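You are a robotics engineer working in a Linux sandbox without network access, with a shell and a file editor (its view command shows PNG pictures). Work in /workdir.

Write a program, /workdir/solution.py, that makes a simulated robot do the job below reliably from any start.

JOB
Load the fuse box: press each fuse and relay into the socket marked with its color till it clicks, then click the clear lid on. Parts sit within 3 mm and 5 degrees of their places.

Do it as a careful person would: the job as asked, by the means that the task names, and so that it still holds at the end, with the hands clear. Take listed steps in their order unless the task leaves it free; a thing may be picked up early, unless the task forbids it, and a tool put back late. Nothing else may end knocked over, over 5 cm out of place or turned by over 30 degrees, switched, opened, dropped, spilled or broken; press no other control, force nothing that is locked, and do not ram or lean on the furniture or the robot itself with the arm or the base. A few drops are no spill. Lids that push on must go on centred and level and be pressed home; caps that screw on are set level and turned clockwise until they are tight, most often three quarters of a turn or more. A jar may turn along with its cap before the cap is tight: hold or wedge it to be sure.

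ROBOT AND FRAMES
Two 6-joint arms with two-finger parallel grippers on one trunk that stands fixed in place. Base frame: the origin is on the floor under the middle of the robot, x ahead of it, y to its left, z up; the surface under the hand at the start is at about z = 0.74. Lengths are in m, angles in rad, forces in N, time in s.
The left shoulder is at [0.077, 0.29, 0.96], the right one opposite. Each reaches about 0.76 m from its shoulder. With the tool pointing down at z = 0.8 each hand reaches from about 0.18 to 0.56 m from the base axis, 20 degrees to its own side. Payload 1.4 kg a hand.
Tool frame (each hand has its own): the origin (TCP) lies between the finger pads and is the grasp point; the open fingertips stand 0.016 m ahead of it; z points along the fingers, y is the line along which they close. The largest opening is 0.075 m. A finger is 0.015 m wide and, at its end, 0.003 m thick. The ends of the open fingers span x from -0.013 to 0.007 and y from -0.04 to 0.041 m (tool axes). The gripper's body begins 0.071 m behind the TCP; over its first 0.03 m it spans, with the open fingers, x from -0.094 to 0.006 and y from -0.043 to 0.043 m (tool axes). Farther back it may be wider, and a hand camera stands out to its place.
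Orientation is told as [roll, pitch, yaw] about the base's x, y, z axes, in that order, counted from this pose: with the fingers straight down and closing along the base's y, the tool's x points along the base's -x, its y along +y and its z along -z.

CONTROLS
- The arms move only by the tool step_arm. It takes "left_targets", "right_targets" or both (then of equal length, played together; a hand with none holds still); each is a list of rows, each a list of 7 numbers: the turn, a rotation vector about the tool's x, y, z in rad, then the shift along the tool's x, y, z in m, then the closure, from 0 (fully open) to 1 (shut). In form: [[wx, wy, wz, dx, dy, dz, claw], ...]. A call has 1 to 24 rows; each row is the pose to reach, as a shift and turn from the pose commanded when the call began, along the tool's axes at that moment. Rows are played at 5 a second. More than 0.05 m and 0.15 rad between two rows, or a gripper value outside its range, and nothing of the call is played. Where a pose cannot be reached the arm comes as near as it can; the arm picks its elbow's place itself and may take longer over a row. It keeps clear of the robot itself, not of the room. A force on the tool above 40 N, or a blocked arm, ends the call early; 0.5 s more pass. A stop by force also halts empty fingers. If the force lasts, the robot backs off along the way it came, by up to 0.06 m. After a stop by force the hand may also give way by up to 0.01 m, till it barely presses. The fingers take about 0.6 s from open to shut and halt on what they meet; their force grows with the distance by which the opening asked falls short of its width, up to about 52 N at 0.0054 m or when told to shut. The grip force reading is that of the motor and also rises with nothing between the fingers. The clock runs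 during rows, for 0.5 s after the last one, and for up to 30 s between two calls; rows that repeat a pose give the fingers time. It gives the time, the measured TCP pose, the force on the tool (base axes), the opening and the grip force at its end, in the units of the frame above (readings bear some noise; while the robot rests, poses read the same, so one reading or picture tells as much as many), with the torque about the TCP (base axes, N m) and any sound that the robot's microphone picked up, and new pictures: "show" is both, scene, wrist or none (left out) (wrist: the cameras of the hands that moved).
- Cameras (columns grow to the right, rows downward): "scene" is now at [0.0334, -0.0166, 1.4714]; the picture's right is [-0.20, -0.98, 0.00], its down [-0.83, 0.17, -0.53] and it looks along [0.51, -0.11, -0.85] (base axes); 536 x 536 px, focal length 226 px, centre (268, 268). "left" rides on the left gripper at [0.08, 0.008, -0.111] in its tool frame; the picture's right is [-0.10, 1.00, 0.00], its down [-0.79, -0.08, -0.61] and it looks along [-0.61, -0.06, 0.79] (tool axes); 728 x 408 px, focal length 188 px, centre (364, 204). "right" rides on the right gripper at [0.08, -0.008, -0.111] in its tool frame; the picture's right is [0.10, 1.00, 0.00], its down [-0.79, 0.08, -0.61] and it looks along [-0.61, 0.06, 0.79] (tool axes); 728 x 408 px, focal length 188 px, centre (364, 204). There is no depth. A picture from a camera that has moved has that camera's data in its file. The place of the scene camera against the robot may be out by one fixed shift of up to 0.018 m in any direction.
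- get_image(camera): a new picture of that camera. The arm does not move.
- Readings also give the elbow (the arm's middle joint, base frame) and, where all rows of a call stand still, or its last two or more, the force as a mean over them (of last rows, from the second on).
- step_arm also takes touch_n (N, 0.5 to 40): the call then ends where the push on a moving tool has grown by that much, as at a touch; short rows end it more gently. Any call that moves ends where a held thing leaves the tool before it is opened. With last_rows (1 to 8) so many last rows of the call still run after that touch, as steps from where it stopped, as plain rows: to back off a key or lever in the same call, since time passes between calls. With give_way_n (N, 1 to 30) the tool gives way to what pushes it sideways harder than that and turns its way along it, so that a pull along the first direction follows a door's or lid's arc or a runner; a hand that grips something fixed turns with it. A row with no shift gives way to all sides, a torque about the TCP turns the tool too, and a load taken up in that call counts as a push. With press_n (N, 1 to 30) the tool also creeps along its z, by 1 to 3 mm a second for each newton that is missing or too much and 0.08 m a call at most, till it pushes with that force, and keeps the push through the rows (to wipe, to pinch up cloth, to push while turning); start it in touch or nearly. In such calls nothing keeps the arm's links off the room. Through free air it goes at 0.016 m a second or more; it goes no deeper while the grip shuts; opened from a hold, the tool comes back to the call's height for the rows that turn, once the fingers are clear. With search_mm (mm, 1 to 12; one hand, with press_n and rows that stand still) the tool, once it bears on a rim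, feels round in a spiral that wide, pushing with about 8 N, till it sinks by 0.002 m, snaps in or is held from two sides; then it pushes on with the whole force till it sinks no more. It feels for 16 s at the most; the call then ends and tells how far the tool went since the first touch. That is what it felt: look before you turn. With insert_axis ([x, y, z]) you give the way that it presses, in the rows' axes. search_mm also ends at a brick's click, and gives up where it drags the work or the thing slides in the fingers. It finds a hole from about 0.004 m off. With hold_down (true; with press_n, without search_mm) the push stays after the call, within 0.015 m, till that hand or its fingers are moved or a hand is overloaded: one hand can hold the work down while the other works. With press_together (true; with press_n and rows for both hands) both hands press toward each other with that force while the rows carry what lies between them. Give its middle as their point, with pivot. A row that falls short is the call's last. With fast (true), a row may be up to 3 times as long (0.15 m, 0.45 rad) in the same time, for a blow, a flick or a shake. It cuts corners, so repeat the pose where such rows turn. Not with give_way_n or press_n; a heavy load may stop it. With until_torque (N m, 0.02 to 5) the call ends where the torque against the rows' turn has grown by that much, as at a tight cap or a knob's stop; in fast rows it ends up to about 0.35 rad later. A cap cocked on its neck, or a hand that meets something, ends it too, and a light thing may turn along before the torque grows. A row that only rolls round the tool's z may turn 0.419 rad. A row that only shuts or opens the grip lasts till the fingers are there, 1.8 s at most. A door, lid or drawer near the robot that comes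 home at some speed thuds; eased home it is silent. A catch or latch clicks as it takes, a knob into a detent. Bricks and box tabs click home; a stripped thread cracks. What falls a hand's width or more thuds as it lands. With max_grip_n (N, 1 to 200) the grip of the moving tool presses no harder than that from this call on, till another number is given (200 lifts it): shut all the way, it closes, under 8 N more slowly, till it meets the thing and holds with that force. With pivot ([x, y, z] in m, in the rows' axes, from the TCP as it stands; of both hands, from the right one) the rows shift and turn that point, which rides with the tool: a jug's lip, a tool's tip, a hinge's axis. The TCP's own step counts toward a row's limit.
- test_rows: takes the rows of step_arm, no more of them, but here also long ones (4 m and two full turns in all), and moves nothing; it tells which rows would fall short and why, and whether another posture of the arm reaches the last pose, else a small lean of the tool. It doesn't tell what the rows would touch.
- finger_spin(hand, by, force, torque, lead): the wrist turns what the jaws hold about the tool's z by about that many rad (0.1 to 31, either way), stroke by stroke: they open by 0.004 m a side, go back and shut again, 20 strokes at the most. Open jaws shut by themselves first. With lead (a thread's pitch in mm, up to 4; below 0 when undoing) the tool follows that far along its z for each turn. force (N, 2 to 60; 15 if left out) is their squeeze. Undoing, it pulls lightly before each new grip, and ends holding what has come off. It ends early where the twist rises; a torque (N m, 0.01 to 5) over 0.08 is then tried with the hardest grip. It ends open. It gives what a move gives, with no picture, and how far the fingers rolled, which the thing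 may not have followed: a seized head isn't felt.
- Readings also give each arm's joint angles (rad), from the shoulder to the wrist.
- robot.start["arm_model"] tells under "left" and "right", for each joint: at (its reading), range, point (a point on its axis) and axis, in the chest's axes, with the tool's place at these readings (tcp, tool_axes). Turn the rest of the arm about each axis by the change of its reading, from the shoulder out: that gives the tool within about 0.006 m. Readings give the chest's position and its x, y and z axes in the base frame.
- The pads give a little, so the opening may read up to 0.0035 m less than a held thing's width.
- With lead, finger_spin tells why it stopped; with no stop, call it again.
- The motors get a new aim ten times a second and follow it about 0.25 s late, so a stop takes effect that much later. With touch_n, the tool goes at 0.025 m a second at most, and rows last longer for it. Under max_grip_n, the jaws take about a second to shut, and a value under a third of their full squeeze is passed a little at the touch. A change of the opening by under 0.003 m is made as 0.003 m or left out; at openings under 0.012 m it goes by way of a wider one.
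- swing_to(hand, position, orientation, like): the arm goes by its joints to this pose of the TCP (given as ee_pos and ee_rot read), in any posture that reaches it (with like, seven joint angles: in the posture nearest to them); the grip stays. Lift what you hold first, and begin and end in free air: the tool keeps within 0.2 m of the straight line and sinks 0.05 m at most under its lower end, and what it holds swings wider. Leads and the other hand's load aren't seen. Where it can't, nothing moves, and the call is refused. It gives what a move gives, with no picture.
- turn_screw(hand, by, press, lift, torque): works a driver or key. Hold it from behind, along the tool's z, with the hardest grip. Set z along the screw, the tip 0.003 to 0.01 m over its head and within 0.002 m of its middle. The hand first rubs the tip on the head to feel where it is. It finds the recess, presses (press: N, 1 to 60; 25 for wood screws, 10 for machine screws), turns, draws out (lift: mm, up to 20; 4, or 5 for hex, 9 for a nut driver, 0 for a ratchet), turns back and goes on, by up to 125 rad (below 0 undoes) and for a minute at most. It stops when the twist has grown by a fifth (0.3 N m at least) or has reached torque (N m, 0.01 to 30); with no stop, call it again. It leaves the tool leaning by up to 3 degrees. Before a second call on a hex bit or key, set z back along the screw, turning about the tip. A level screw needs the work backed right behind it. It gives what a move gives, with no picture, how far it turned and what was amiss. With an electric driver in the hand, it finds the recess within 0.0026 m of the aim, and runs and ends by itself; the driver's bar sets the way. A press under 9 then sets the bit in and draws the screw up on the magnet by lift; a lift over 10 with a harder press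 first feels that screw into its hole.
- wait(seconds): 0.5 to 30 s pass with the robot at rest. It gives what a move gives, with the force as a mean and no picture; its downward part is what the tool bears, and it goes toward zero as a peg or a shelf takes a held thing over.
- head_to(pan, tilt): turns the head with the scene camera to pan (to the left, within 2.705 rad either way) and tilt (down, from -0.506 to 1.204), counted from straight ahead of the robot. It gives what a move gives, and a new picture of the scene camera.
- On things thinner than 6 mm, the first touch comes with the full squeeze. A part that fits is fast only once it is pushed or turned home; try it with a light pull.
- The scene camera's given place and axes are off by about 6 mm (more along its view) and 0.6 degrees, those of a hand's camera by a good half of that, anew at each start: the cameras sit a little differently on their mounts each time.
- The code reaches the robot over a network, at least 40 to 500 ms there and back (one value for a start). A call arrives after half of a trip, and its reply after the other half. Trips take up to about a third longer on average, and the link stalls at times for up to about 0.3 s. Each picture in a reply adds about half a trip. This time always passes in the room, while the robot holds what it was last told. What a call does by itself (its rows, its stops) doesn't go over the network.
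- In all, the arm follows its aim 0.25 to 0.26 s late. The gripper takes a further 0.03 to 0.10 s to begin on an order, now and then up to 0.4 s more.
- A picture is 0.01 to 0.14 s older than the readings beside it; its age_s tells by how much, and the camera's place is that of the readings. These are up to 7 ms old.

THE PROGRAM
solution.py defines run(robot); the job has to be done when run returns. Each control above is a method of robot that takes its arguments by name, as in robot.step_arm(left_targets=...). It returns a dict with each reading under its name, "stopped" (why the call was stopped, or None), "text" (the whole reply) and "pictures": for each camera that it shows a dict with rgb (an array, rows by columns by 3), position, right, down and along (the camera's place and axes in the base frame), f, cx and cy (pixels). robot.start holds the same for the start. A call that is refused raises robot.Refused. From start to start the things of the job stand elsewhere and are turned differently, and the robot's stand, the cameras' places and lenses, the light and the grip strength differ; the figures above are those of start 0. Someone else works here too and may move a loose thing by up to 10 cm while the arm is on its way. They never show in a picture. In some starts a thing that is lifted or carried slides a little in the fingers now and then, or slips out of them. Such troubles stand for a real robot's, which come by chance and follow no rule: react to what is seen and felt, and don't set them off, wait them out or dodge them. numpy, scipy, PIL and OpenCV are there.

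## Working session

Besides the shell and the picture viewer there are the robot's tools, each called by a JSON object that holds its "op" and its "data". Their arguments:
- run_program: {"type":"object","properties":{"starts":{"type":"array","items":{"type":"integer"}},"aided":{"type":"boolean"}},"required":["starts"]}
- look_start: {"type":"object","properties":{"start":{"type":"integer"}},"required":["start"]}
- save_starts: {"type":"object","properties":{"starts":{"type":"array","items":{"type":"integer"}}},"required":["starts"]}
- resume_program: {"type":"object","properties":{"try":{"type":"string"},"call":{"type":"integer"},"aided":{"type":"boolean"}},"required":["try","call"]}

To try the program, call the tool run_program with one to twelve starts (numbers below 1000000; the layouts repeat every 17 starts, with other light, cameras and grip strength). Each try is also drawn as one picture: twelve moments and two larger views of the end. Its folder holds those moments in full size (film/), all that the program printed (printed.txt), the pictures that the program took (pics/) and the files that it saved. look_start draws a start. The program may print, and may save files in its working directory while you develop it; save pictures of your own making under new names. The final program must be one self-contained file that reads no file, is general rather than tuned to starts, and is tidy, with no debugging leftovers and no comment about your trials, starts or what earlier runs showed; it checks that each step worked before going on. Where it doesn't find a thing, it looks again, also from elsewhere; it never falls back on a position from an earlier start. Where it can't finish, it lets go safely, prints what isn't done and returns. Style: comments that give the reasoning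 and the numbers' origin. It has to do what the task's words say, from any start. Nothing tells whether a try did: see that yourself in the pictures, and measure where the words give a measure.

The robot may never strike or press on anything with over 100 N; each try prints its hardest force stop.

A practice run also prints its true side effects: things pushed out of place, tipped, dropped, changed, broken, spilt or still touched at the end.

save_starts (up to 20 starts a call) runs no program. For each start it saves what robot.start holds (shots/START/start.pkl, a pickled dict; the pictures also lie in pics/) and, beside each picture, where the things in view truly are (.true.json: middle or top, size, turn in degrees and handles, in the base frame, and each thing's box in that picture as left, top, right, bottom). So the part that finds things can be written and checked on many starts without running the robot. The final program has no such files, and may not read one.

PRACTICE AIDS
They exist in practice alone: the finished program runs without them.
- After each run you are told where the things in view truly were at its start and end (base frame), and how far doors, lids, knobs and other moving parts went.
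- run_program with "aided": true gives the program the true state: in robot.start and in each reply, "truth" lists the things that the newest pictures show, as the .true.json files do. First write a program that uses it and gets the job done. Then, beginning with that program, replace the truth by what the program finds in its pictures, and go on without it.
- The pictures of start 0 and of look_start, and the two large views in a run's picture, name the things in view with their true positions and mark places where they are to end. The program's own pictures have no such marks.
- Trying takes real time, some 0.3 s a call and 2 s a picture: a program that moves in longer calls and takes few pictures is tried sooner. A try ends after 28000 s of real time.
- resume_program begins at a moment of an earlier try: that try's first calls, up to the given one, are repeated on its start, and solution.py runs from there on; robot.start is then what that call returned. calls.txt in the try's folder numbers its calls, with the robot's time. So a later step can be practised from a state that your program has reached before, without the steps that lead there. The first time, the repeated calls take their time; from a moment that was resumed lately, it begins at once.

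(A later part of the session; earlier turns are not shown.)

```bash
cd /workdir && sed -n 1,620p solution.py
```

```text
"""Load the fuse box: eight fuses, three relays, then the clear lid.

The hands truly lie some millimetres and degrees from their readings, while a fuse's blades are
0.8 mm thick, so everything is guided by the hand cameras:

1. Each picture of the panel's colour marks corrects a model of both arms (`Calibration`).
2. The table is surveyed. Parts are found by colour, and their poses by fitting their outlines.
3. A part is looked at from close by and picked up. One that lies on its side is handed to the
   other hand, which takes it by its head; one that lies awkwardly is first moved to the free mat.
4. One hand lines it up over its socket while the other's camera watches, and presses till it
   clicks. It counts as seated once the click was heard and the pictures show it at its height.

A step that fails raises `Setback`. The hands are then emptied, and the part is looked for anew.
"""
import contextlib
import functools
import itertools

import cv2
import numpy as np
from scipy import ndimage
from scipy.sparse.csgraph import dijkstra
from scipy.spatial import ConvexHull
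from scipy.spatial.distance import cdist
from scipy.spatial.transform import Rotation

MM = 0.001
DEG = np.pi / 180
UP = np.array([0.0, 0.0, 1.0])


# ---------------------------------------------------------------- rigid motions
# Poses are 4 x 4 matrices; all helpers also take stacks of them.

def pose(rotation=np.eye(3), position=(0, 0, 0)):
    rotation, position = np.asarray(rotation, float), np.asarray(position, float)
    out = np.zeros(np.broadcast_shapes(rotation.shape[:-2], position.shape[:-1]) + (4, 4))
    out[..., :3, :3], out[..., :3, 3], out[..., 3, 3] = rotation, position, 1
    return out


def shift(position):
    return pose(position=position)


def turn(axis, angle):
    """Rotation about the x (0), y (1) or z (2) axis."""
    angle = np.asarray(angle, float)
    i, j = (axis + 1) % 3, (axis + 2) % 3
    out = np.zeros(angle.shape + (4, 4))
    out[..., axis, axis] = out[..., 3, 3] = 1
    out[..., i, i] = out[..., j, j] = np.cos(angle)
    out[..., j, i], out[..., i, j] = np.sin(angle), -np.sin(angle)
    return out


def inv(frame):
    back = np.swapaxes(frame[..., :3, :3], -1, -2)
    return pose(back, -(back @ frame[..., :3, 3:])[..., 0])


def apply(frame, points):
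    """Points (n, 3), given in a frame, as seen from outside it."""
    return points @ np.swapaxes(frame[..., :3, :3], -1, -2) + frame[..., None, :3, 3]


def twist(frame):
    """Rotation vector and shift of one pose."""
    return np.r_[Rotation.from_matrix(frame[:3, :3]).as_rotvec(), frame[:3, 3]]


def untwist(six):
    six = np.asarray(six, float)
    return pose(Rotation.from_rotvec(np.array(six[..., :3])).as_matrix(), six[..., 3:])


def norm(vectors):
    return np.linalg.norm(vectors, axis=-1)


def unit(vectors):
    return vectors / np.maximum(norm(vectors), 1e-12)[..., None]


def grid(*axes):
    """All combinations of the given values, one array for each axis."""
    return [a.ravel() for a in np.meshgrid(*axes, indexing="ij")]


# ---------------------------------------------------------------- arm kinematics
# Link sizes and joint ranges are those of robot.start["arm_model"]. The six angles are:
# swivel, shoulder, elbow, wrist pitch, wrist side tilt, roll.

ARM_BASE = {"left": np.array([0.06, 0.3, 0.96]), "right": np.array([0.06, -0.3, 0.96])}
SHOULDER_OUT, UPPER_ARM, WRIST_LINK = 0.02, 0.264, 0.074
FOREARM, FOREARM_BEND = np.hypot(0.245, 0.06), np.arctan2(0.06, 0.245)
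WRIST_TO_TCP = np.array([0.044, 0.0, 0.1663])
TOOL_DOWN = pose(np.diag([-1.0, 1.0, -1.0]))
# The elbow is kept 0.2 rad short of straight, where small shifts would need large turns.
JOINT_LOW = np.array([-1.6, -1.0, FOREARM_BEND + 0.2, -1.536, -1.536, -2.059])
JOINT_HIGH = np.array([1.6, 2.059, 2.9, 1.536, 1.536, 2.059])


def arm_points(side, q):
    """Elbow, wrist pitch joint and wrist centre."""
    swivel, shoulder, elbow, pitch = np.moveaxis(q[..., :4], -1, 0)
    out = np.stack([np.cos(swivel), np.sin(swivel), 0 * swivel], -1)
    point, points = ARM_BASE[side] + SHOULDER_OUT * out, []
    for length, lean in ((UPPER_ARM, shoulder), (FOREARM, shoulder + elbow - FOREARM_BEND),
                         (WRIST_LINK, shoulder + elbow + pitch)):
        point = point + length * (np.sin(lean)[..., None] * out + np.cos(lean)[..., None] * UP)
        points.append(point)
    return points


def forward(side, q):
    frame = (turn(2, q[..., 0]) @ turn(1, q[..., 1:4].sum(-1) - np.pi) @ turn(0, q[..., 4])
             @ turn(2, q[..., 5]) @ TOOL_DOWN)
    frame[..., :3, 3] = arm_points(side, q)[2] + frame[..., :3, :3] @ WRIST_TO_TCP
    return frame


def inverse(side, tool):
    """Joint angles (elbow up) for tool poses; out of reach shows as an elbow out of range."""
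    wrist = tool[..., :3, 3] - tool[..., :3, :3] @ WRIST_TO_TCP - ARM_BASE[side]
    swivel = np.arctan2(wrist[..., 1], wrist[..., 0])
    m = turn(2, -swivel) @ tool @ TOOL_DOWN
    pitch = np.arctan2(m[..., 0, 2], m[..., 2, 2])
    out = np.hypot(wrist[..., 0], wrist[..., 1]) - SHOULDER_OUT + WRIST_LINK * np.sin(pitch)
    up = wrist[..., 2] + WRIST_LINK * np.cos(pitch)
    cosine = (out ** 2 + up ** 2 - UPPER_ARM ** 2 - FOREARM ** 2) / (2 * UPPER_ARM * FOREARM)
    bend = np.arccos(np.clip(cosine, -1, 1))
    shoulder = np.arctan2(out, up) - np.arctan2(FOREARM * np.sin(bend), UPPER_ARM + FOREARM * np.cos(bend))
    elbow = bend + FOREARM_BEND
    return np.stack([swivel, shoulder, elbow, pitch + np.pi - shoulder - elbow,
                     -np.arcsin(np.clip(m[..., 1, 2], -1, 1)), np.arctan2(m[..., 1, 0], m[..., 1, 1])], -1)


def joint_room(q):
    """How far the nearest joint is from its end; below 0 the pose is out of reach."""
    return np.minimum(q - JOINT_LOW, JOINT_HIGH - q).min(-1)


def jacobian(side, q):
    """Turn (rows 0-2) and shift (rows 3-5) of the TCP in base axes for each joint."""
    here, step = forward(side, q), 1e-6
    moved = forward(side, q + step * np.eye(6))
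    spin = Rotation.from_matrix(moved[:, :3, :3] @ here[:3, :3].T).as_rotvec()
    return np.c_[spin, moved[:, :3, 3] - here[:3, 3]].T / step


def gravity_load(q):
    """Rough gravity torque (N m) on each joint; it only scales the sag that is calibrated."""
    def energy(angles):
        elbow, wrist, _ = arm_points("left", angles)
        hand = apply(forward("left", angles), np.array([[-0.035, 0, -0.11]]))[..., 0, :]
        return 9.81 * (1.2 * elbow[..., 2] + 0.95 * wrist[..., 2] + 0.9 * hand[..., 2])
    q = q[..., None, :]
    return (energy(q + 1e-5 * np.eye(6)) - energy(q)) / 1e-5


# ---------------------------------------------------------------- shapes

def corners(x, y, z):
    """Corners (m) of a box whose three ranges are given in mm."""
    return np.array(list(itertools.product(x, y, z)), float) * MM


class Solid:
    """A union of convex pieces, for clearance and line-of-sight checks.

    `points` lie along its edges, `step` mm apart (one value, or one for each piece).
    """

    def __init__(self, *pieces, step=10):
        self.planes, points = [], []
        for piece, spacing in zip(pieces, np.broadcast_to(step, len(pieces))):
            planes = np.unique(ConvexHull(piece).equations.round(6), axis=0)
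            touches = np.abs(piece @ planes[:, :3].T + planes[:, 3]) < 1e-5
            self.planes.append(planes.astype(np.float32))
            points += [np.linspace(piece[i], piece[j], 2 + int(norm(piece[i] - piece[j]) / (spacing * MM)))
                       for i, j in itertools.combinations(range(len(piece)), 2) if (touches[i] & touches[j]).sum() > 1]
        self.points = np.unique(np.vstack(points).round(6), axis=0)
        self.low, self.high = self.points.min(0), self.points.max(0)
        self.box = corners(*np.c_[self.low, self.high] / MM)

    def distance(self, points):
        """Lower bound of the distance to points in the solid's frame; below 0 inside."""
        flat = points.reshape(-1, 3).astype(np.float32).T
        gaps = [(p[:, :3] @ flat + p[:, 3:]).max(0) for p in self.planes]
        return np.min(gaps, 0).reshape(points.shape[:-1])

    def entry(self, eye, points, grow=0.0):
        """How far along the way from the eye to each point the solid, grown by a margin, is met; or inf."""
        first, rays = np.full(len(points), np.inf), (points - eye).T.astype(np.float32)
        for p in self.planes:
            start = (p[:, :3] @ eye + p[:, 3] - grow).astype(np.float32)[:, None]
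            rate = p[:, :3] @ rays
            cross = -start / np.where(np.abs(rate) < 1e-9, 1e-9, rate)
            enter = np.where(rate < 0, cross, 0).max(0)
            first = np.where(enter < np.where(rate < 0, np.inf, cross).min(0), np.minimum(enter, first), first)
        return first


def entries(eye, points, things, grow=0.0):
    """The first entry into any of some (pose, solid) things, as for a single solid."""
    first = np.full(len(points), np.inf)
    rays = unit(points - eye)
    for frame, solid in things:
        middle, back = apply(frame, solid.box).mean(0) - eye, inv(frame)
        near = np.flatnonzero(middle @ middle - (rays @ middle) ** 2 < (norm(solid.high - solid.low) / 2 + 0.005) ** 2)
        if len(near):
            met = solid.entry(apply(back, eye[None])[0], apply(back, points[near]), grow)
            first[near] = np.minimum(first[near], met)
    return first


def within(points, low, high):
    return ((points > low) & (points < high)).all(-1)


def clearance(points, things, limit=0.03):
    """Least distance (up to a limit) from each set of points (..., n, 3) to (pose, solid) things."""
    flat = points.reshape(-1, 3).astype(np.float32)
    gaps = np.full(len(flat), limit, np.float32)
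    for frame, solid in things:
        box = apply(frame, solid.box)
        low, high = box.min(0) - limit, box.max(0) + limit
        near = np.flatnonzero((flat[:, 2] < high[2]) & (flat[:, 1] < high[1]) & (flat[:, 1] > low[1]))
        near = near[within(flat[near], low, high)]
        if len(near):
            gaps[near] = np.minimum(gaps[near], solid.distance(apply(inv(frame), flat[near])))
    return gaps.reshape(points.shape[:-1]).min(-1)


def separation(frames, solid, things, limit=0.03):
    """Least distance (up to a limit) between the things and a solid in each of a stack of poses."""
    others, gaps = np.vstack([apply(frame, thing.points) for frame, thing in things]), []
    for i in range(0, len(frames), 200):
        chunk = frames[i:i + 200]
        points = apply(chunk, solid.points)
        near = others[within(others, points.min((0, 1)) - limit, points.max((0, 1)) + limit)]
        gaps.append(clearance(points, things, limit))
        if len(near):
            gaps[-1] = np.minimum(gaps[-1], clearance(apply(inv(chunk), near), [(np.eye(4), solid)], limit))
    return np.concatenate(gaps + [[]])


# The hand in its tool frame (mm). The tip is as the task gives it; the rest was measured in
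# pictures from the other hand: a finger is a wedge, straight on the camera's side (+x) and
# flaring at 45 degrees on the other. Rows: z, least x, thickness.
FINGER_FRONT, FINGER_TIP, FULL_OPENING = 7, 16, 0.075
FINGER_PROFILE = [(16, -11, 3), (-10, -31, 7.5), (-31, -52, 15), (-52, -97, 24), (-71, -97, 26)]
HAND_PIECES = [corners((-100, 10), (-50, 50), (-84, -52)),           # body and finger racks
               corners((-75, -13), (-31, 31), (-140, -84)),          # grip motor
               corners((-110, 22), (-66, 66), (-270, -135)),         # wrist motors, at any roll
               corners((-15, 75), (-12, 12), (-117, -105)),          # camera stalk
               np.array([(x, y, z) for x, z in ((88, -103), (105, -124), (88, -137), (71, -116))
                         for y in (-30, 30)]) * MM]                  # camera
LINK_RADIUS = 0.045
LINK = Solid(corners((-40, 40), (-40, 40), (-30, 290)), step=40)
BODY = Solid(*HAND_PIECES, step=25)


@functools.cache
def hand_solid(opening_mm, count, stroke_mm=0):
    fingers, pieces = [], HAND_PIECES[:count]
    for sign, cuts in itertools.product((1, -1), zip(FINGER_PROFILE, FINGER_PROFILE[1:])):
        pad = sign * opening_mm / 2
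        fingers.append(np.vstack([corners((back, FINGER_FRONT), (pad, pad + sign * (thick + stroke_mm)), (z,))
                                  for z, back, thick in cuts]))
    return Solid(*fingers, *pieces, step=[5, 12, 25, 40] * 2 + [25] * len(pieces))


def hand_shape(opening, count=len(HAND_PIECES), stroke=0.0):
    """The fingers with the room that each needs to open by a stroke, and so many of the hand's other pieces."""
    return hand_solid(round(float(opening) / MM), count, round(float(stroke) / MM))


# ---------------------------------------------------------------- the equipment
# Sizes (mm) were measured in the hand cameras' pictures. The bench frame has its origin in
# the middle of the panel's top, x away from the robot and y to the left. Where the bench
# stands is found in the pictures.

MAT_Z, BOARD_Z, HOLDER_Z, LEDGE_Z = -55, -40, -26, -10
BOARD = ((-110, 190), (-340, 340), (MAT_Z, BOARD_Z))
HOLDER = ((-87.3, 126), (180, 332.5), (BOARD_Z, HOLDER_Z))
PANEL = ((-55, 55), (-117, 117), (BOARD_Z, 0))
NAME_PLATE = ((-104, -87.5), (-84.5, 84.5))
HANDLE, COVER = ((-7, 7), (-30, 30), (-9, 9)), ((-59, 59), (-121, 121), (-53, -9))        # of the lid, in its own frame
HOLDER_SLOTS = {"fuse": [(x, y) for x in (-60, 10) for y in (201, 238, 275, 312)],
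                "relay": [(92, y) for y in (200, 256, 312)], "lid": []}
FUSE_COLOURS = {"yellow": (215, 175, 35), "green": (55, 135, 70), "orange": (215, 90, 35),
                "red": (200, 62, 62), "blue": (70, 105, 205), "brown": (125, 82, 66),
                "white": (240, 240, 240), "purple": (140, 75, 195)}
RELAY_COLOURS = {"horn": (150, 150, 153), "fan": (55, 180, 165), "pump": (235, 118, 158)}
SURFACE_COLOURS = {"mat": (84, 98, 83), "board": (205, 183, 143), "holder": (127, 93, 70)}
PANEL_GREY = np.array([60.0, 60.0, 60.0])
FUSE_ROWS, RELAY_ROWS = (3.5 - np.arange(8)) * 27, (1 - np.arange(3)) * 70
FUSE_SLOT_X, RELAY_SLOT_X = -17.5, 31.6

FIXTURES = Solid(corners(*BOARD), corners(*HOLDER), corners(*PANEL),
                 corners((-59, 59), (-121, 121), (BOARD_Z, LEDGE_Z)),      # ledge for the lid
                 corners((-68, 68), (-142, 142), (BOARD_Z, -33)),          # foot plate
                 corners((-79, 79), (-101, 101), (BOARD_Z, -34)),          # stops round it
                 corners((-42, 42), (-155, 155), (BOARD_Z, -34)),
                 corners((-27, 27), (117, 136), (BOARD_Z, -18)), step=15)  # terminal studs
MAT = Solid(corners((-900, 900), (-1500, 1500), (-300, MAT_Z)), step=9999)
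# The instruction leaflet (A3) stands right behind the board and leans back by 30 degrees.
LEAFLET = Solid(np.vstack([corners((203, 440), (-214, 214), (MAT_Z,)),
                           corners((354, 440), (-214, 214), (208,))]), step=25)
# In the base frame: the beam that carries the arms, the head's post, and the far ends of the
# table, where other papers stand.
< truncated lines 314-343 >
...  def outline(self, eye, rounding=0.0):
        """The edges of the outline, each moved to where the line of sight grazes it if it is rounded."""
        sight = eye - self.points
        edges = self[((sight * self.face).sum(1) > 0) != ((sight * self.other).sum(1) > 0)]
        normal = unit(np.cross(eye - edges.points, edges.along))
        edges.points += rounding * (edges.inward - normal * np.sign((normal * edges.inward).sum(1))[:, None])
        return edges


def line_edges(start, end, step, inward, face=UP, other=-UP, contrast=(0, 0, 0)):
    """Edge points every `step` mm, leaving out the blurred corners."""
    start, end = np.array(start, float), np.array(end, float)
    length = norm(end - start)
    along, trim = (end - start) / length, min(0.18 * length, 3.5)
    return Edges([[(start + s * along) * MM, along, inward, face, other, contrast]
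                  for s in np.linspace(trim, length - trim, max(2, round(length / step)))])


def mark_edges(x, y, z, step, contrast):
    """Edges of a rectangle printed on a level face."""
    ring = np.array([(x[0], y[0], z), (x[1], y[0], z), (x[1], y[1], z), (x[0], y[1], z)], float)
    return sum((line_edges(a, b, step, np.cross(UP, unit(b - a)), contrast=contrast)
                for a, b in zip(ring, np.roll(ring, -1, 0))), Edges([]))


def box_edges(box, step):
    edges, box, axes = Edges([]), np.array(box, float), np.eye(3)
    for k, a, b in itertools.product(range(3), (0, 1), (0, 1)):
        i, j = (k + 1) % 3, (k + 2) % 3
        face, other = axes[i] * (2 * a - 1), axes[j] * (2 * b - 1)
        foot = axes[i] * box[i, a] + axes[j] * box[j, b]
        edges += line_edges(foot + axes[k] * box[k, 0], foot + axes[k] * box[k, 1], step,
                            -face - other, face, other)
    return edges


def panel_marks():
    """The colour marks' edges, and spots of known colour for finding the panel at all."""
    edges, spots = Edges([]), []
    for y, colour in zip(FUSE_ROWS, FUSE_COLOURS.values()):
        edges += mark_edges((-52, -35.4), (y - 11.75, y + 11.75), 0, 5, colour - PANEL_GREY)
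        spots += [(-43.7 + dx, y + dy, *colour) for dx in (-6, 6) for dy in (-9, 0, 9)]
        spots += [(x, y - 7, *PANEL_GREY) for x in (-30, -18, -6)]
    for y, colour in zip(RELAY_ROWS, RELAY_COLOURS.values()):
        edges += mark_edges((2.7, 50.4), (y - 18.3, y + 18.3), 0, 6, colour - PANEL_GREY)
        edges += mark_edges((16.3, 46.8), (y - 15.15, y + 15.15), 0, 6, PANEL_GREY - colour)
        spots += [(x, y + dy, *colour) for x in (9, 31) for dy in (-16.5, 16.5)]
        spots += [(x, y, *colour) for x in (3.5, 15, 48.5)] + [(31, y + dy, *PANEL_GREY) for dy in (-27, 0, 27)]
    spots = np.array(spots)
    return edges, np.c_[spots[:, :2] * MM, 0 * spots[:, 0]], spots[:, 2:]


PANEL_EDGES, PANEL_SPOTS, PANEL_SPOT_COLOURS = panel_marks()
BENCH_EDGES = box_edges(BOARD, 12) + box_edges(HOLDER, 12) + mark_edges(*NAME_PLATE, BOARD_Z, 12, (-1, -1, -1))


def finger_edges():
    """Outline of the fully open fingers as their own camera sees it."""
    edges = Edges([])
    for sign in (1, -1):
        y = sign * FULL_OPENING / 2 / MM
        edges += line_edges((-10.1, y, 8), (-32.6, y, -22), 4, (0, sign, 0))
        edges += line_edges((7, y + sign * 1.4, 15), (7, y + sign * 5.9, -8), 3, (0, -sign, 0))
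        edges += line_edges((7, y + sign * 5.5, -10), (7, y + sign * 14.4, -31), 4, (0, -sign, 0))
    return edges


FINGER_EDGES = finger_edges()


class Part:
    """A fuse, a relay or the lid. Its frame is the panel's when it is seated, moved to the middle of its body.

    The body is what the fingers take, so for the lid it is the handle; the cover hangs under it like a pin.
    """

    def __init__(self, name, kind, slot):
        self.name, self.kind = name, kind
        # `lookalikes` are the turns that leave the bare body looking the same, or within 2.5 mm of it.
        # `prints` pair each printed zone with the face round it; a relay's name runs across the slots.
        self.ink = -1 if name in ("yellow", "orange", "white", "horn", "pump") else 1
        if kind == "fuse":
            half, length, self.lookalikes = np.array([14.3, 4.4, 10.7]), 12.5, turn(0, [0, np.pi])
            pins = [((x - 3.7, x + 3.7), (-0.4, 0.4)) for x in (-7.9, 7.9)]
            self.prints = [(corners((-7, 7), (y,), (-4.5, 4.5)), corners((-12.5, 12.5), (y,), (-8.5, 8.5)))
                           for y in (-4.45, 4.45)]
            self.prints.append([corners((-x, x), (-2.5, 2.5), (half[2],)) for x in (4.5, 12.5)])
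        elif kind == "relay":
            half, length = np.array([14.0, 14.0, 13.0]), 11.1
            tips = np.vstack([turn(0, np.arange(4) * np.pi / 2), turn(1, [-np.pi / 2, np.pi / 2])])
            self.lookalikes = np.vstack([tips, tips @ turn(2, np.pi / 2)])
            pins = [((x - 3, x + 3), (y - 0.4, y + 0.4)) for x in (-6.85, 6.85) for y in (-8, 8)]
            self.prints = [(corners((-2.5, 2.5), (-10, 10), (half[2],)), corners((-10, 10), (-10, 10), (half[2],)))]
        else:
            half, length, pins = np.array(HANDLE)[:, 1], np.ptp(COVER[2]), [COVER[:2]]
        box, step = corners(*np.c_[-half, half]), half.max() / 2.4
        pins = [(x, y, (-half[2] - length, -half[2])) for x, y in pins]
        self.pins, self.rounding = [corners(*pin) for pin in pins], {"fuse": 0.5, "relay": 1.6, "lid": 3.3}[kind] * MM
        self.edges = (box_edges(np.c_[-half, half], step / 4),
                      sum((box_edges(pin, length / 6) for pin in pins), Edges([])))
        self.half, self.body = half * MM, Solid(box, step=step)
        self.solid = Solid(box, *self.pins, step=[step] + [13] * len(pins))
        self.span = (self.body if kind == "lid" else self.solid).points     # what the fingers can shut on
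        self.tip = np.array([[0, 0, -half[2] - length]]) * MM
        self.depth = (-LEDGE_Z if kind == "lid" else length) * MM           # of the seated tip, under the panel's top
        self.socket = shift(np.array([*slot, 0]) * MM - self.tip[0] - self.depth * UP)       # in the panel's frame
        self.pose = None                          # in the bench frame, or in the hand that holds it
        self.seated, self.clicked, self.presses = False, False, 0
        self.fit = 0.0                            # how clearly it last showed
        self.visits, self.decoys = 0, []          # times found at this place; where it turned out not to be
        self.left_at = []                         # where it left the hand, if it has not been picked up since

    def __str__(self):
        return f"{self.name} {self.kind}"

    def outlines(self, eye):
        """The edges of the body and of the pins that stand out for an eye in the part's frame."""
        body, pins = self.edges
        if self.kind == "lid":
            return body.outline(eye, self.rounding), pins.outline(eye, 1.3 * MM)
        body, pins = (edges[np.isinf(self.solid.entry(eye, edges.points - MM * edges.inward))] for edges in self.edges)
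        # Blades that are seen edge-on are thinner than a pixel's blur.
        return body.outline(eye, self.rounding), pins.outline(eye) if abs(unit(eye)[1]) > 0.4 else Edges([])


def all_parts():
    return ([Part(name, "fuse", (FUSE_SLOT_X, y)) for name, y in zip(FUSE_COLOURS, FUSE_ROWS)]
            + [Part(name, "relay", (RELAY_SLOT_X, y)) for name, y in zip(RELAY_COLOURS, RELAY_ROWS)]
            + [Part("clear", "lid", (0, 0))])


# ---------------------------------------------------------------- pictures

RANDOM = np.random.default_rng(0)


class View:
    """One hand-camera picture; `camera` is its pose in the bench frame.

    `hands` are the robot's own shapes that may hide things, with poses in the camera's frame.
    """

    def __init__(self, picture, side):
        self.rgb, self.side = np.ascontiguousarray(picture["rgb"], np.uint8), side
        self.focal, self.centre = picture["f"], np.array([picture["cx"], picture["cy"]])
        self.size = np.array(self.rgb.shape[1::-1])
        self.camera, self.hands, self.cast = np.eye(4), [], np.zeros(2)

    @property
    def smooth(self):
        return cv2.GaussianBlur(self.rgb, (0, 0), 0.6).astype(np.float32)

    def pixels(self, points):
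        """Pixel places of points in the camera's frame."""
        return points[..., :2] / np.maximum(points[..., 2:], 1e-3) * self.focal + self.centre

    def project(self, points):
        return self.pixels((points - self.camera[:3, 3]) @ self.camera[:3, :3])

    def sees(self, points, things=(), grow=0.003):
        """Whether bench points are in the picture and hidden by no hand and none of the things."""
        spot = self.project(points)
        seen = ((spot > 5) & (spot < self.size - 5)).all(1)
        hands = [(self.camera @ frame, solid) for frame, solid in self.hands]
        for items, margin in ((hands, grow), (things, -0.0015)):
            seen[seen] = entries(self.camera[:3, 3], points[seen], items, margin) > 1
        return seen


def sample(image, pixels):
    """Bilinear samples (..., channels) of a float image; pixel centres lie at halves."""
    flat = pixels.reshape(-1, 2).astype(np.float32) - 0.5
    padded = np.vstack([flat, np.zeros((1024 - len(flat) % 1024, 2), np.float32)]).reshape(-1, 1024, 2)
    values = cv2.remap(image, padded, None, cv2.INTER_LINEAR, borderMode=cv2.BORDER_REPLICATE)
    return values.reshape(padded.shape[0] * 1024, -1)[:len(flat)].reshape(pixels.shape[:-1] + (-1,))


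def maximise(score, start, spread, first=2000, rounds=8, crowd=400, elite=12):
    """Random search: scatter round the start, then ever closer round the best tries.

    `spread` is a matrix whose rows are the standard steps; `score` rates a stack of tries.
    """
    best = np.atleast_2d(start)
    for k in range(rounds):
        count, width = (first, 1.0) if k == 0 else (crowd, 0.45 * 0.68 ** (k - 1))
        steps = RANDOM.normal(size=(count, len(spread))) @ spread
        tries = np.vstack([best, best[RANDOM.integers(len(best), size=count)] + width * steps])
        values = np.concatenate([score(tries[i:i + 2000]) for i in range(0, len(tries), 2000)])
        best = tries[np.argsort(-values)[:max(2, elite - k)]]
    return best[0], values.max()


def edge_pixels(view, thing, edges):
    """Where edges show for a pose in the camera's frame, with directions along and inward."""
    spot = view.pixels(apply(thing, edges.points))
    along = unit(view.pixels(apply(thing, edges.points + 1e-4 * edges.along)) - spot)
    across = np.c_[-along[:, 1], along[:, 0]]
    inside = view.pixels(apply(thing, edges.points + 1e-4 * edges.inward)) - spot
    return spot, along, across * np.sign((inside * across).sum(1))[:, None]


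def edge_strength(image, blur):
    """For each pixel, the squared slope of the log colours along x, mixed, and along y."""
    logs = np.log(cv2.GaussianBlur(image, (0, 0), blur) + 20)
    dx, dy = (cv2.Sobel(logs, -1, *order, scale=blur / 8) for order in ((1, 0), (0, 1)))
    return np.dstack([(dx * dx).sum(2), 2 * (dx * dy).sum(2), (dy * dy).sum(2)])


def align_edges(shown, covariance):
    """The change of a thing's pose, within its uncertainty, that lays the most edges on edges of the pictures.

    `shown` lists (view, edge strength, the thing's pose in that camera's frame, edges).
    """
    spread, facings = np.linalg.cholesky(covariance).T, []
    for view, _, thing, edges in shown:
        x, y = edge_pixels(view, thing, edges)[2].T
        facings.append(np.c_[x * x, x * y, y * y].astype(np.float32))

    def score(steps):
        changes = untwist(steps @ spread)
        slopes = np.hstack([(sample(strength, view.pixels(apply(thing @ changes, edges.points))) * facing).sum(-1)
                            for (view, strength, thing, edges), facing in zip(shown, facings)])
        return np.tanh(np.sqrt(np.maximum(slopes, 0)) / 0.25).mean(1) - 0.002 * (steps ** 2).sum(1)

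    return untwist(maximise(score, np.zeros(6), 1.3 * np.eye(6), first=2000, crowd=200)[0] @ spread)


def measure_edges(view, image, thing, edges, reach):
    """Look for each edge within `reach` pixels of where a pose (in the camera's frame) puts it.

    Returns the offsets found (pixels, inward), their change with the pose's twist, and which
    edges showed clearly.
    """
    points = apply(thing, edges.points)
    spot, along, across = edge_pixels(view, thing, edges)
    steps = np.arange(-reach - 1.5, reach + 1.51, 0.25)
    lines = spot[:, None] + steps[:, None] * across[:, None]
    profile = (sample(image, lines + 0.6 * along[:, None]) + sample(image, lines - 0.6 * along[:, None])) / 2
    # A step that only darkens the background is most likely a shadow, so it counts less.
    outer, inner = profile[:, :5].mean(1), profile[:, -5:].mean(1)
    step = inner - outer
    step -= 0.6 * (step * unit(outer)).sum(1, keepdims=True) * unit(outer)
    step = np.where(edges.contrast.any(1, keepdims=True), edges.contrast, step)
    slope = 4 * ndimage.gaussian_filter1d((profile * unit(step)[:, None]).sum(-1), 2, axis=1, order=1)
    peaks = (slope[:, 1:-1] >= slope[:, :-2]) & (slope[:, 1:-1] > slope[:, 2:])
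    k = 1 + (peaks * slope[:, 1:-1] * np.exp(-0.5 * (steps[1:-1] / reach) ** 2)).argmax(1)
    before, top, after = (slope[np.arange(len(k)), k + d] for d in (-1, 0, 1))
    offset = steps[k] + 0.125 * (before - after) / np.minimum(before - 2 * top + after, -1e-6)
    clear = (top > 4) & (np.abs(offset) < reach)
    push = np.c_[across, -(across * points[:, :2]).sum(1) / points[:, 2]] * view.focal / points[:, 2:]
    push = push @ thing[:3, :3]
    return offset, np.c_[np.cross(edges.points, push), push], clear


def edge_system(offset, slope, clear, reach, noise):
    """Boil edge offsets down to six unit-noise equations (rows, misfit) for the pose's twist.

    Blur and glare may fatten or thin a whole outline by some 0.3 pixels. That must not be
    taken for a change of distance, so it is an unknown of its own, and is eliminated.
    """
    weight = clear / (1 + (offset / (0.35 * reach)) ** 2) / noise
    system = np.c_[np.ones(len(offset)), slope, offset] * weight[:, None]
    root = np.linalg.qr(np.vstack([system, np.diag([1 / 0.3] + [1e-6] * 7)]), mode="r")
    return root[1:7, 1:7], root[1:7, 7]


def find_panel(view, image, panel, covariance, things):
    """The panel's pose in the camera's frame, sought within the given uncertainty; or None."""
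    vague = np.sqrt(covariance[3:, 3:].trace()) > 0.04
    seen = view.sees(apply(view.camera @ panel, PANEL_SPOTS), things) | vague
    if seen.sum() < 40:
        return None
    # Logarithms turn shadows into offsets, which the local mean brightness then takes out.
    logs = np.log(cv2.GaussianBlur(image, (0, 0), 1.2) + 15)
    bright = logs.mean(2)
    logs -= (bright + cv2.GaussianBlur(bright, (0, 0), 8))[..., None] / 2
    wanted = np.log(PANEL_SPOT_COLOURS[seen] + 15).astype(np.float32)
    wanted -= wanted.mean(1, keepdims=True) / 2
```

```bash
cd /workdir && awk '{printf "%s:%s:%s ", $1,$2,substr($4,1,4)} NR%12==0{print ""}' runs/035_start106/calls.txt | sed -n 1,30p; ls runs/035_start106/film; ls runs/035_start106/pics | wc -l
```

```text
1:1.0:swin 2:3.3:step 3:4.4:swin 4:6.8:step 5:7.1:get_ 6:12.1:step 7:12.3:get_ 8:18.8:step 9:22.0:step 10:22.3:get_ 11:26.1:step 12:26.4:get_ 
13:30.6:step 14:30.9:get_ 15:33.7:step 16:34.0:get_ 17:36.5:step 18:36.8:get_ 19:40.8:step 20:41.1:get_ 21:47.0:step 22:51.4:step 23:51.7:get_ 24:57.2:step 
25:58.3:swin 26:62.5:step 27:62.7:get_ 28:69.7:step 29:73.5:step 30:73.9:get_ 31:77.5:step 32:77.8:get_ 33:83.8:step 34:86.7:step 35:87.0:get_ 36:91.8:step 
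37:92.1:get_ 38:94.7:step 39:95.0:get_ 40:99.0:step 41:122.3:swin 42:126.6:step 43:126.9:get_ 44:130.0:step 45:130.4:get_ 46:133.9:step 47:136.4:step 48:136.7:get_ 
49:138.9:step 50:140.3:step 51:141.9:step 52:144.1:step 53:146.6:step 54:152.0:step 55:154.0:step 56:155.2:step 57:157.2:step 58:162.4:step 59:163.9:swin 60:167.5:step 
61:167.8:get_ 62:173.1:step 63:173.4:get_ 64:179.3:step 65:182.0:step 66:182.3:get_ 67:184.3:step 68:185.8:step 69:187.6:step 70:189.8:step 71:191.8:step 72:197.8:step 
73:198.8:step 74:200.8:step 75:202.1:step 76:204.1:step 77:207.8:step 78:208.1:get_ 79:214.4:step 80:215.6:step 81:215.9:get_ 82:218.7:step 83:221.1:step 84:221.4:get_ 
85:223.5:step 86:225.1:step 87:226.4:step 88:228.4:step 89:234.6:step 90:237.0:step 91:238.0:swin 92:239.2:step 93:245.4:step 94:246.9:step 95:247.2:get_ 96:247.8:get_ 
97:251.2:step 98:252.8:step 99:254.4:step 100:256.0:step 101:257.4:step 102:259.4:step 103:263.1:step 104:268.9:step 105:270.1:step 106:271.6:swin 107:276.7:step 108:277.0:get_ 
109:277.6:get_ 110:280.8:step 111:281.1:get_ 112:281.7:get_ 113:284.9:step 114:286.2:step 115:288.1:step 116:305.2:step 117:306.2:swin 118:307.6:step 119:309.0:step 120:310.4:step 
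121:310.7:get_ 122:311.2:get_ 123:314.0:step 124:316.1:step 125:319.1:step 126:320.7:swin 127:325.0:step 128:325.3:get_ 129:331.7:step 130:333.6:step 131:333.9:get_ 132:337.3:step 
133:343.2:step 134:344.6:step 135:344.9:get_ 136:347.5:step 137:351.7:step 138:353.1:swin 139:357.7:step 140:358.0:get_ 141:363.2:step 142:363.5:get_ 143:366.7:step 144:371.0:step 
145:371.4:get_ 146:373.2:step 147:374.7:step 148:376.1:step 149:377.7:step 150:379.4:step 151:381.6:step 152:385.9:step 153:387.2:swin 154:392.0:step 155:392.3:get_ 156:396.7:step 
157:397.0:get_ 158:400.2:step 159:400.5:get_ 160:406.6:step 161:411.7:step 162:412.0:get_ 163:414.2:step 164:415.6:step 165:417.1:step 166:419.1:step 167:421.4:step 168:423.4:step 
169:429.2:step 170:431.2:step 171:432.5:step 172:434.5:step 173:437.8:step 174:438.1:get_ 175:440.6:step 176:440.9:get_ 177:444.4:step 178:447.0:step 179:447.3:get_ 180:449.0:step 
181:451.1:step 182:452.8:step 183:454.8:step 184:461.0:step 185:463.6:step 186:464.6:swin 187:465.9:step 188:471.1:step 189:471.4:get_ 190:472.1:get_ 191:475.9:step 192:477.7:step 
193:478.9:step 194:480.1:step 195:482.1:step 196:486.8:step 197:490.7:step 198:491.9:swin 199:497.5:step 200:498.0:get_ 201:498.5:get_ 202:501.5:step 203:501.8:get_ 204:502.4:get_ 
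205:505.3:step 206:506.8:step 207:508.3:step 208:509.7:step 209:511.7:step 210:529.1:step 211:530.2:swin 212:531.6:step 213:531.9:get_ 214:532.5:get_ 215:535.7:step 216:537.7:step 
217:542.0:step 218:543.2:swin 219:546.4:step 220:546.8:get_ 221:552.9:step 222:554.0:step 223:554.2:get_ 224:557.3:step 225:561.4:step 226:561.7:get_ 227:563.8:step 228:565.5:step 
229:567.1:step 230:569.2:step 231:575.4:step 232:578.1:step 233:579.2:swin 234:580.4:step 235:584.2:step 236:584.5:get_ 237:585.1:get_ 238:588.6:step 239:590.0:step 240:591.8:step 
241:593.0:step 242:594.2:step 243:596.3:step 244:600.7:step 245:604.5:step 246:606.0:swin 247:611.1:step 248:611.4:get_ 249:612.0:get_ 250:615.3:step 251:615.6:get_ 252:616.2:get_ 
253:619.2:step 254:620.7:step 255:622.1:step 256:624.1:step 257:630.6:step 258:631.7:swin 259:633.1:step 260:634.5:step 261:635.9:step 262:637.3:step 263:637.6:get_ 264:638.1:get_ 
265:641.0:step 266:643.0:step 267:646.1:step 268:647.6:swin 269:653.2:step 270:654.4:step 271:654.7:get_ 272:660.0:step 273:660.3:get_ 274:665.1:step 275:669.7:step 276:670.0:get_ 
277:672.3:step 278:673.7:step 279:675.1:step 280:676.7:step 281:679.2:step 282:681.2:step 283:685.0:step 284:687.0:step 285:688.2:step 286:690.2:step 287:692.2:step 288:692.5:get_ 
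289:698.7:step 290:700.1:step 291:700.4:get_ 292:703.6:step 293:707.3:step 294:707.6:get_ 295:709.7:step 296:711.2:step 297:712.6:step 298:714.3:step 299:716.0:step 300:718.1:step 
301:723.6:step 302:724.6:swin 303:725.6:step 304:731.5:step 305:733.5:step 306:733.8:get_ 307:734.3:get_ 308:737.7:step 309:739.6:step 310:741.0:step 311:742.2:step 312:743.5:step 
313:745.5:step 314:749.2:step 315:755.0:step 316:756.4:step 317:757.9:swin 318:762.4:step 319:762.7:get_ 320:763.3:get_ 321:766.6:step 322:766.9:get_ 323:767.5:get_ 324:770.7:step 
325:772.5:step 326:789.8:step 327:790.9:swin 328:792.5:step 329:793.8:step 330:795.3:step 331:796.7:step 332:797.0:get_ 333:797.6:get_ 334:800.5:step 335:802.6:step 336:805.9:step 
337:807.2:swin 338:809.9:step 339:810.2:get_ 340:814.2:step 341:814.5:get_ 342:819.0:step 343:819.3:get_ 344:825.4:step 345:827.8:step 346:828.1:get_ 347:830.3:step 348:832.0:step 
349:834.2:step 350:836.2:step 351:839.0:step 352:841.0:step 353:842.2:step 354:844.2:step 355:847.5:step 356:847.8:get_ 357:852.9:step 358:853.2:get_ 359:856.8:step 360:862.5:step 
00_0s.png
01_57s.png
02_99s.png
03_182s.png
04_305s.png
05_478s.png
06_660s.png
07_925s.png
08_1155s.png
09_1426s.png
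10_1668s.png
11_1995s.png
404
```

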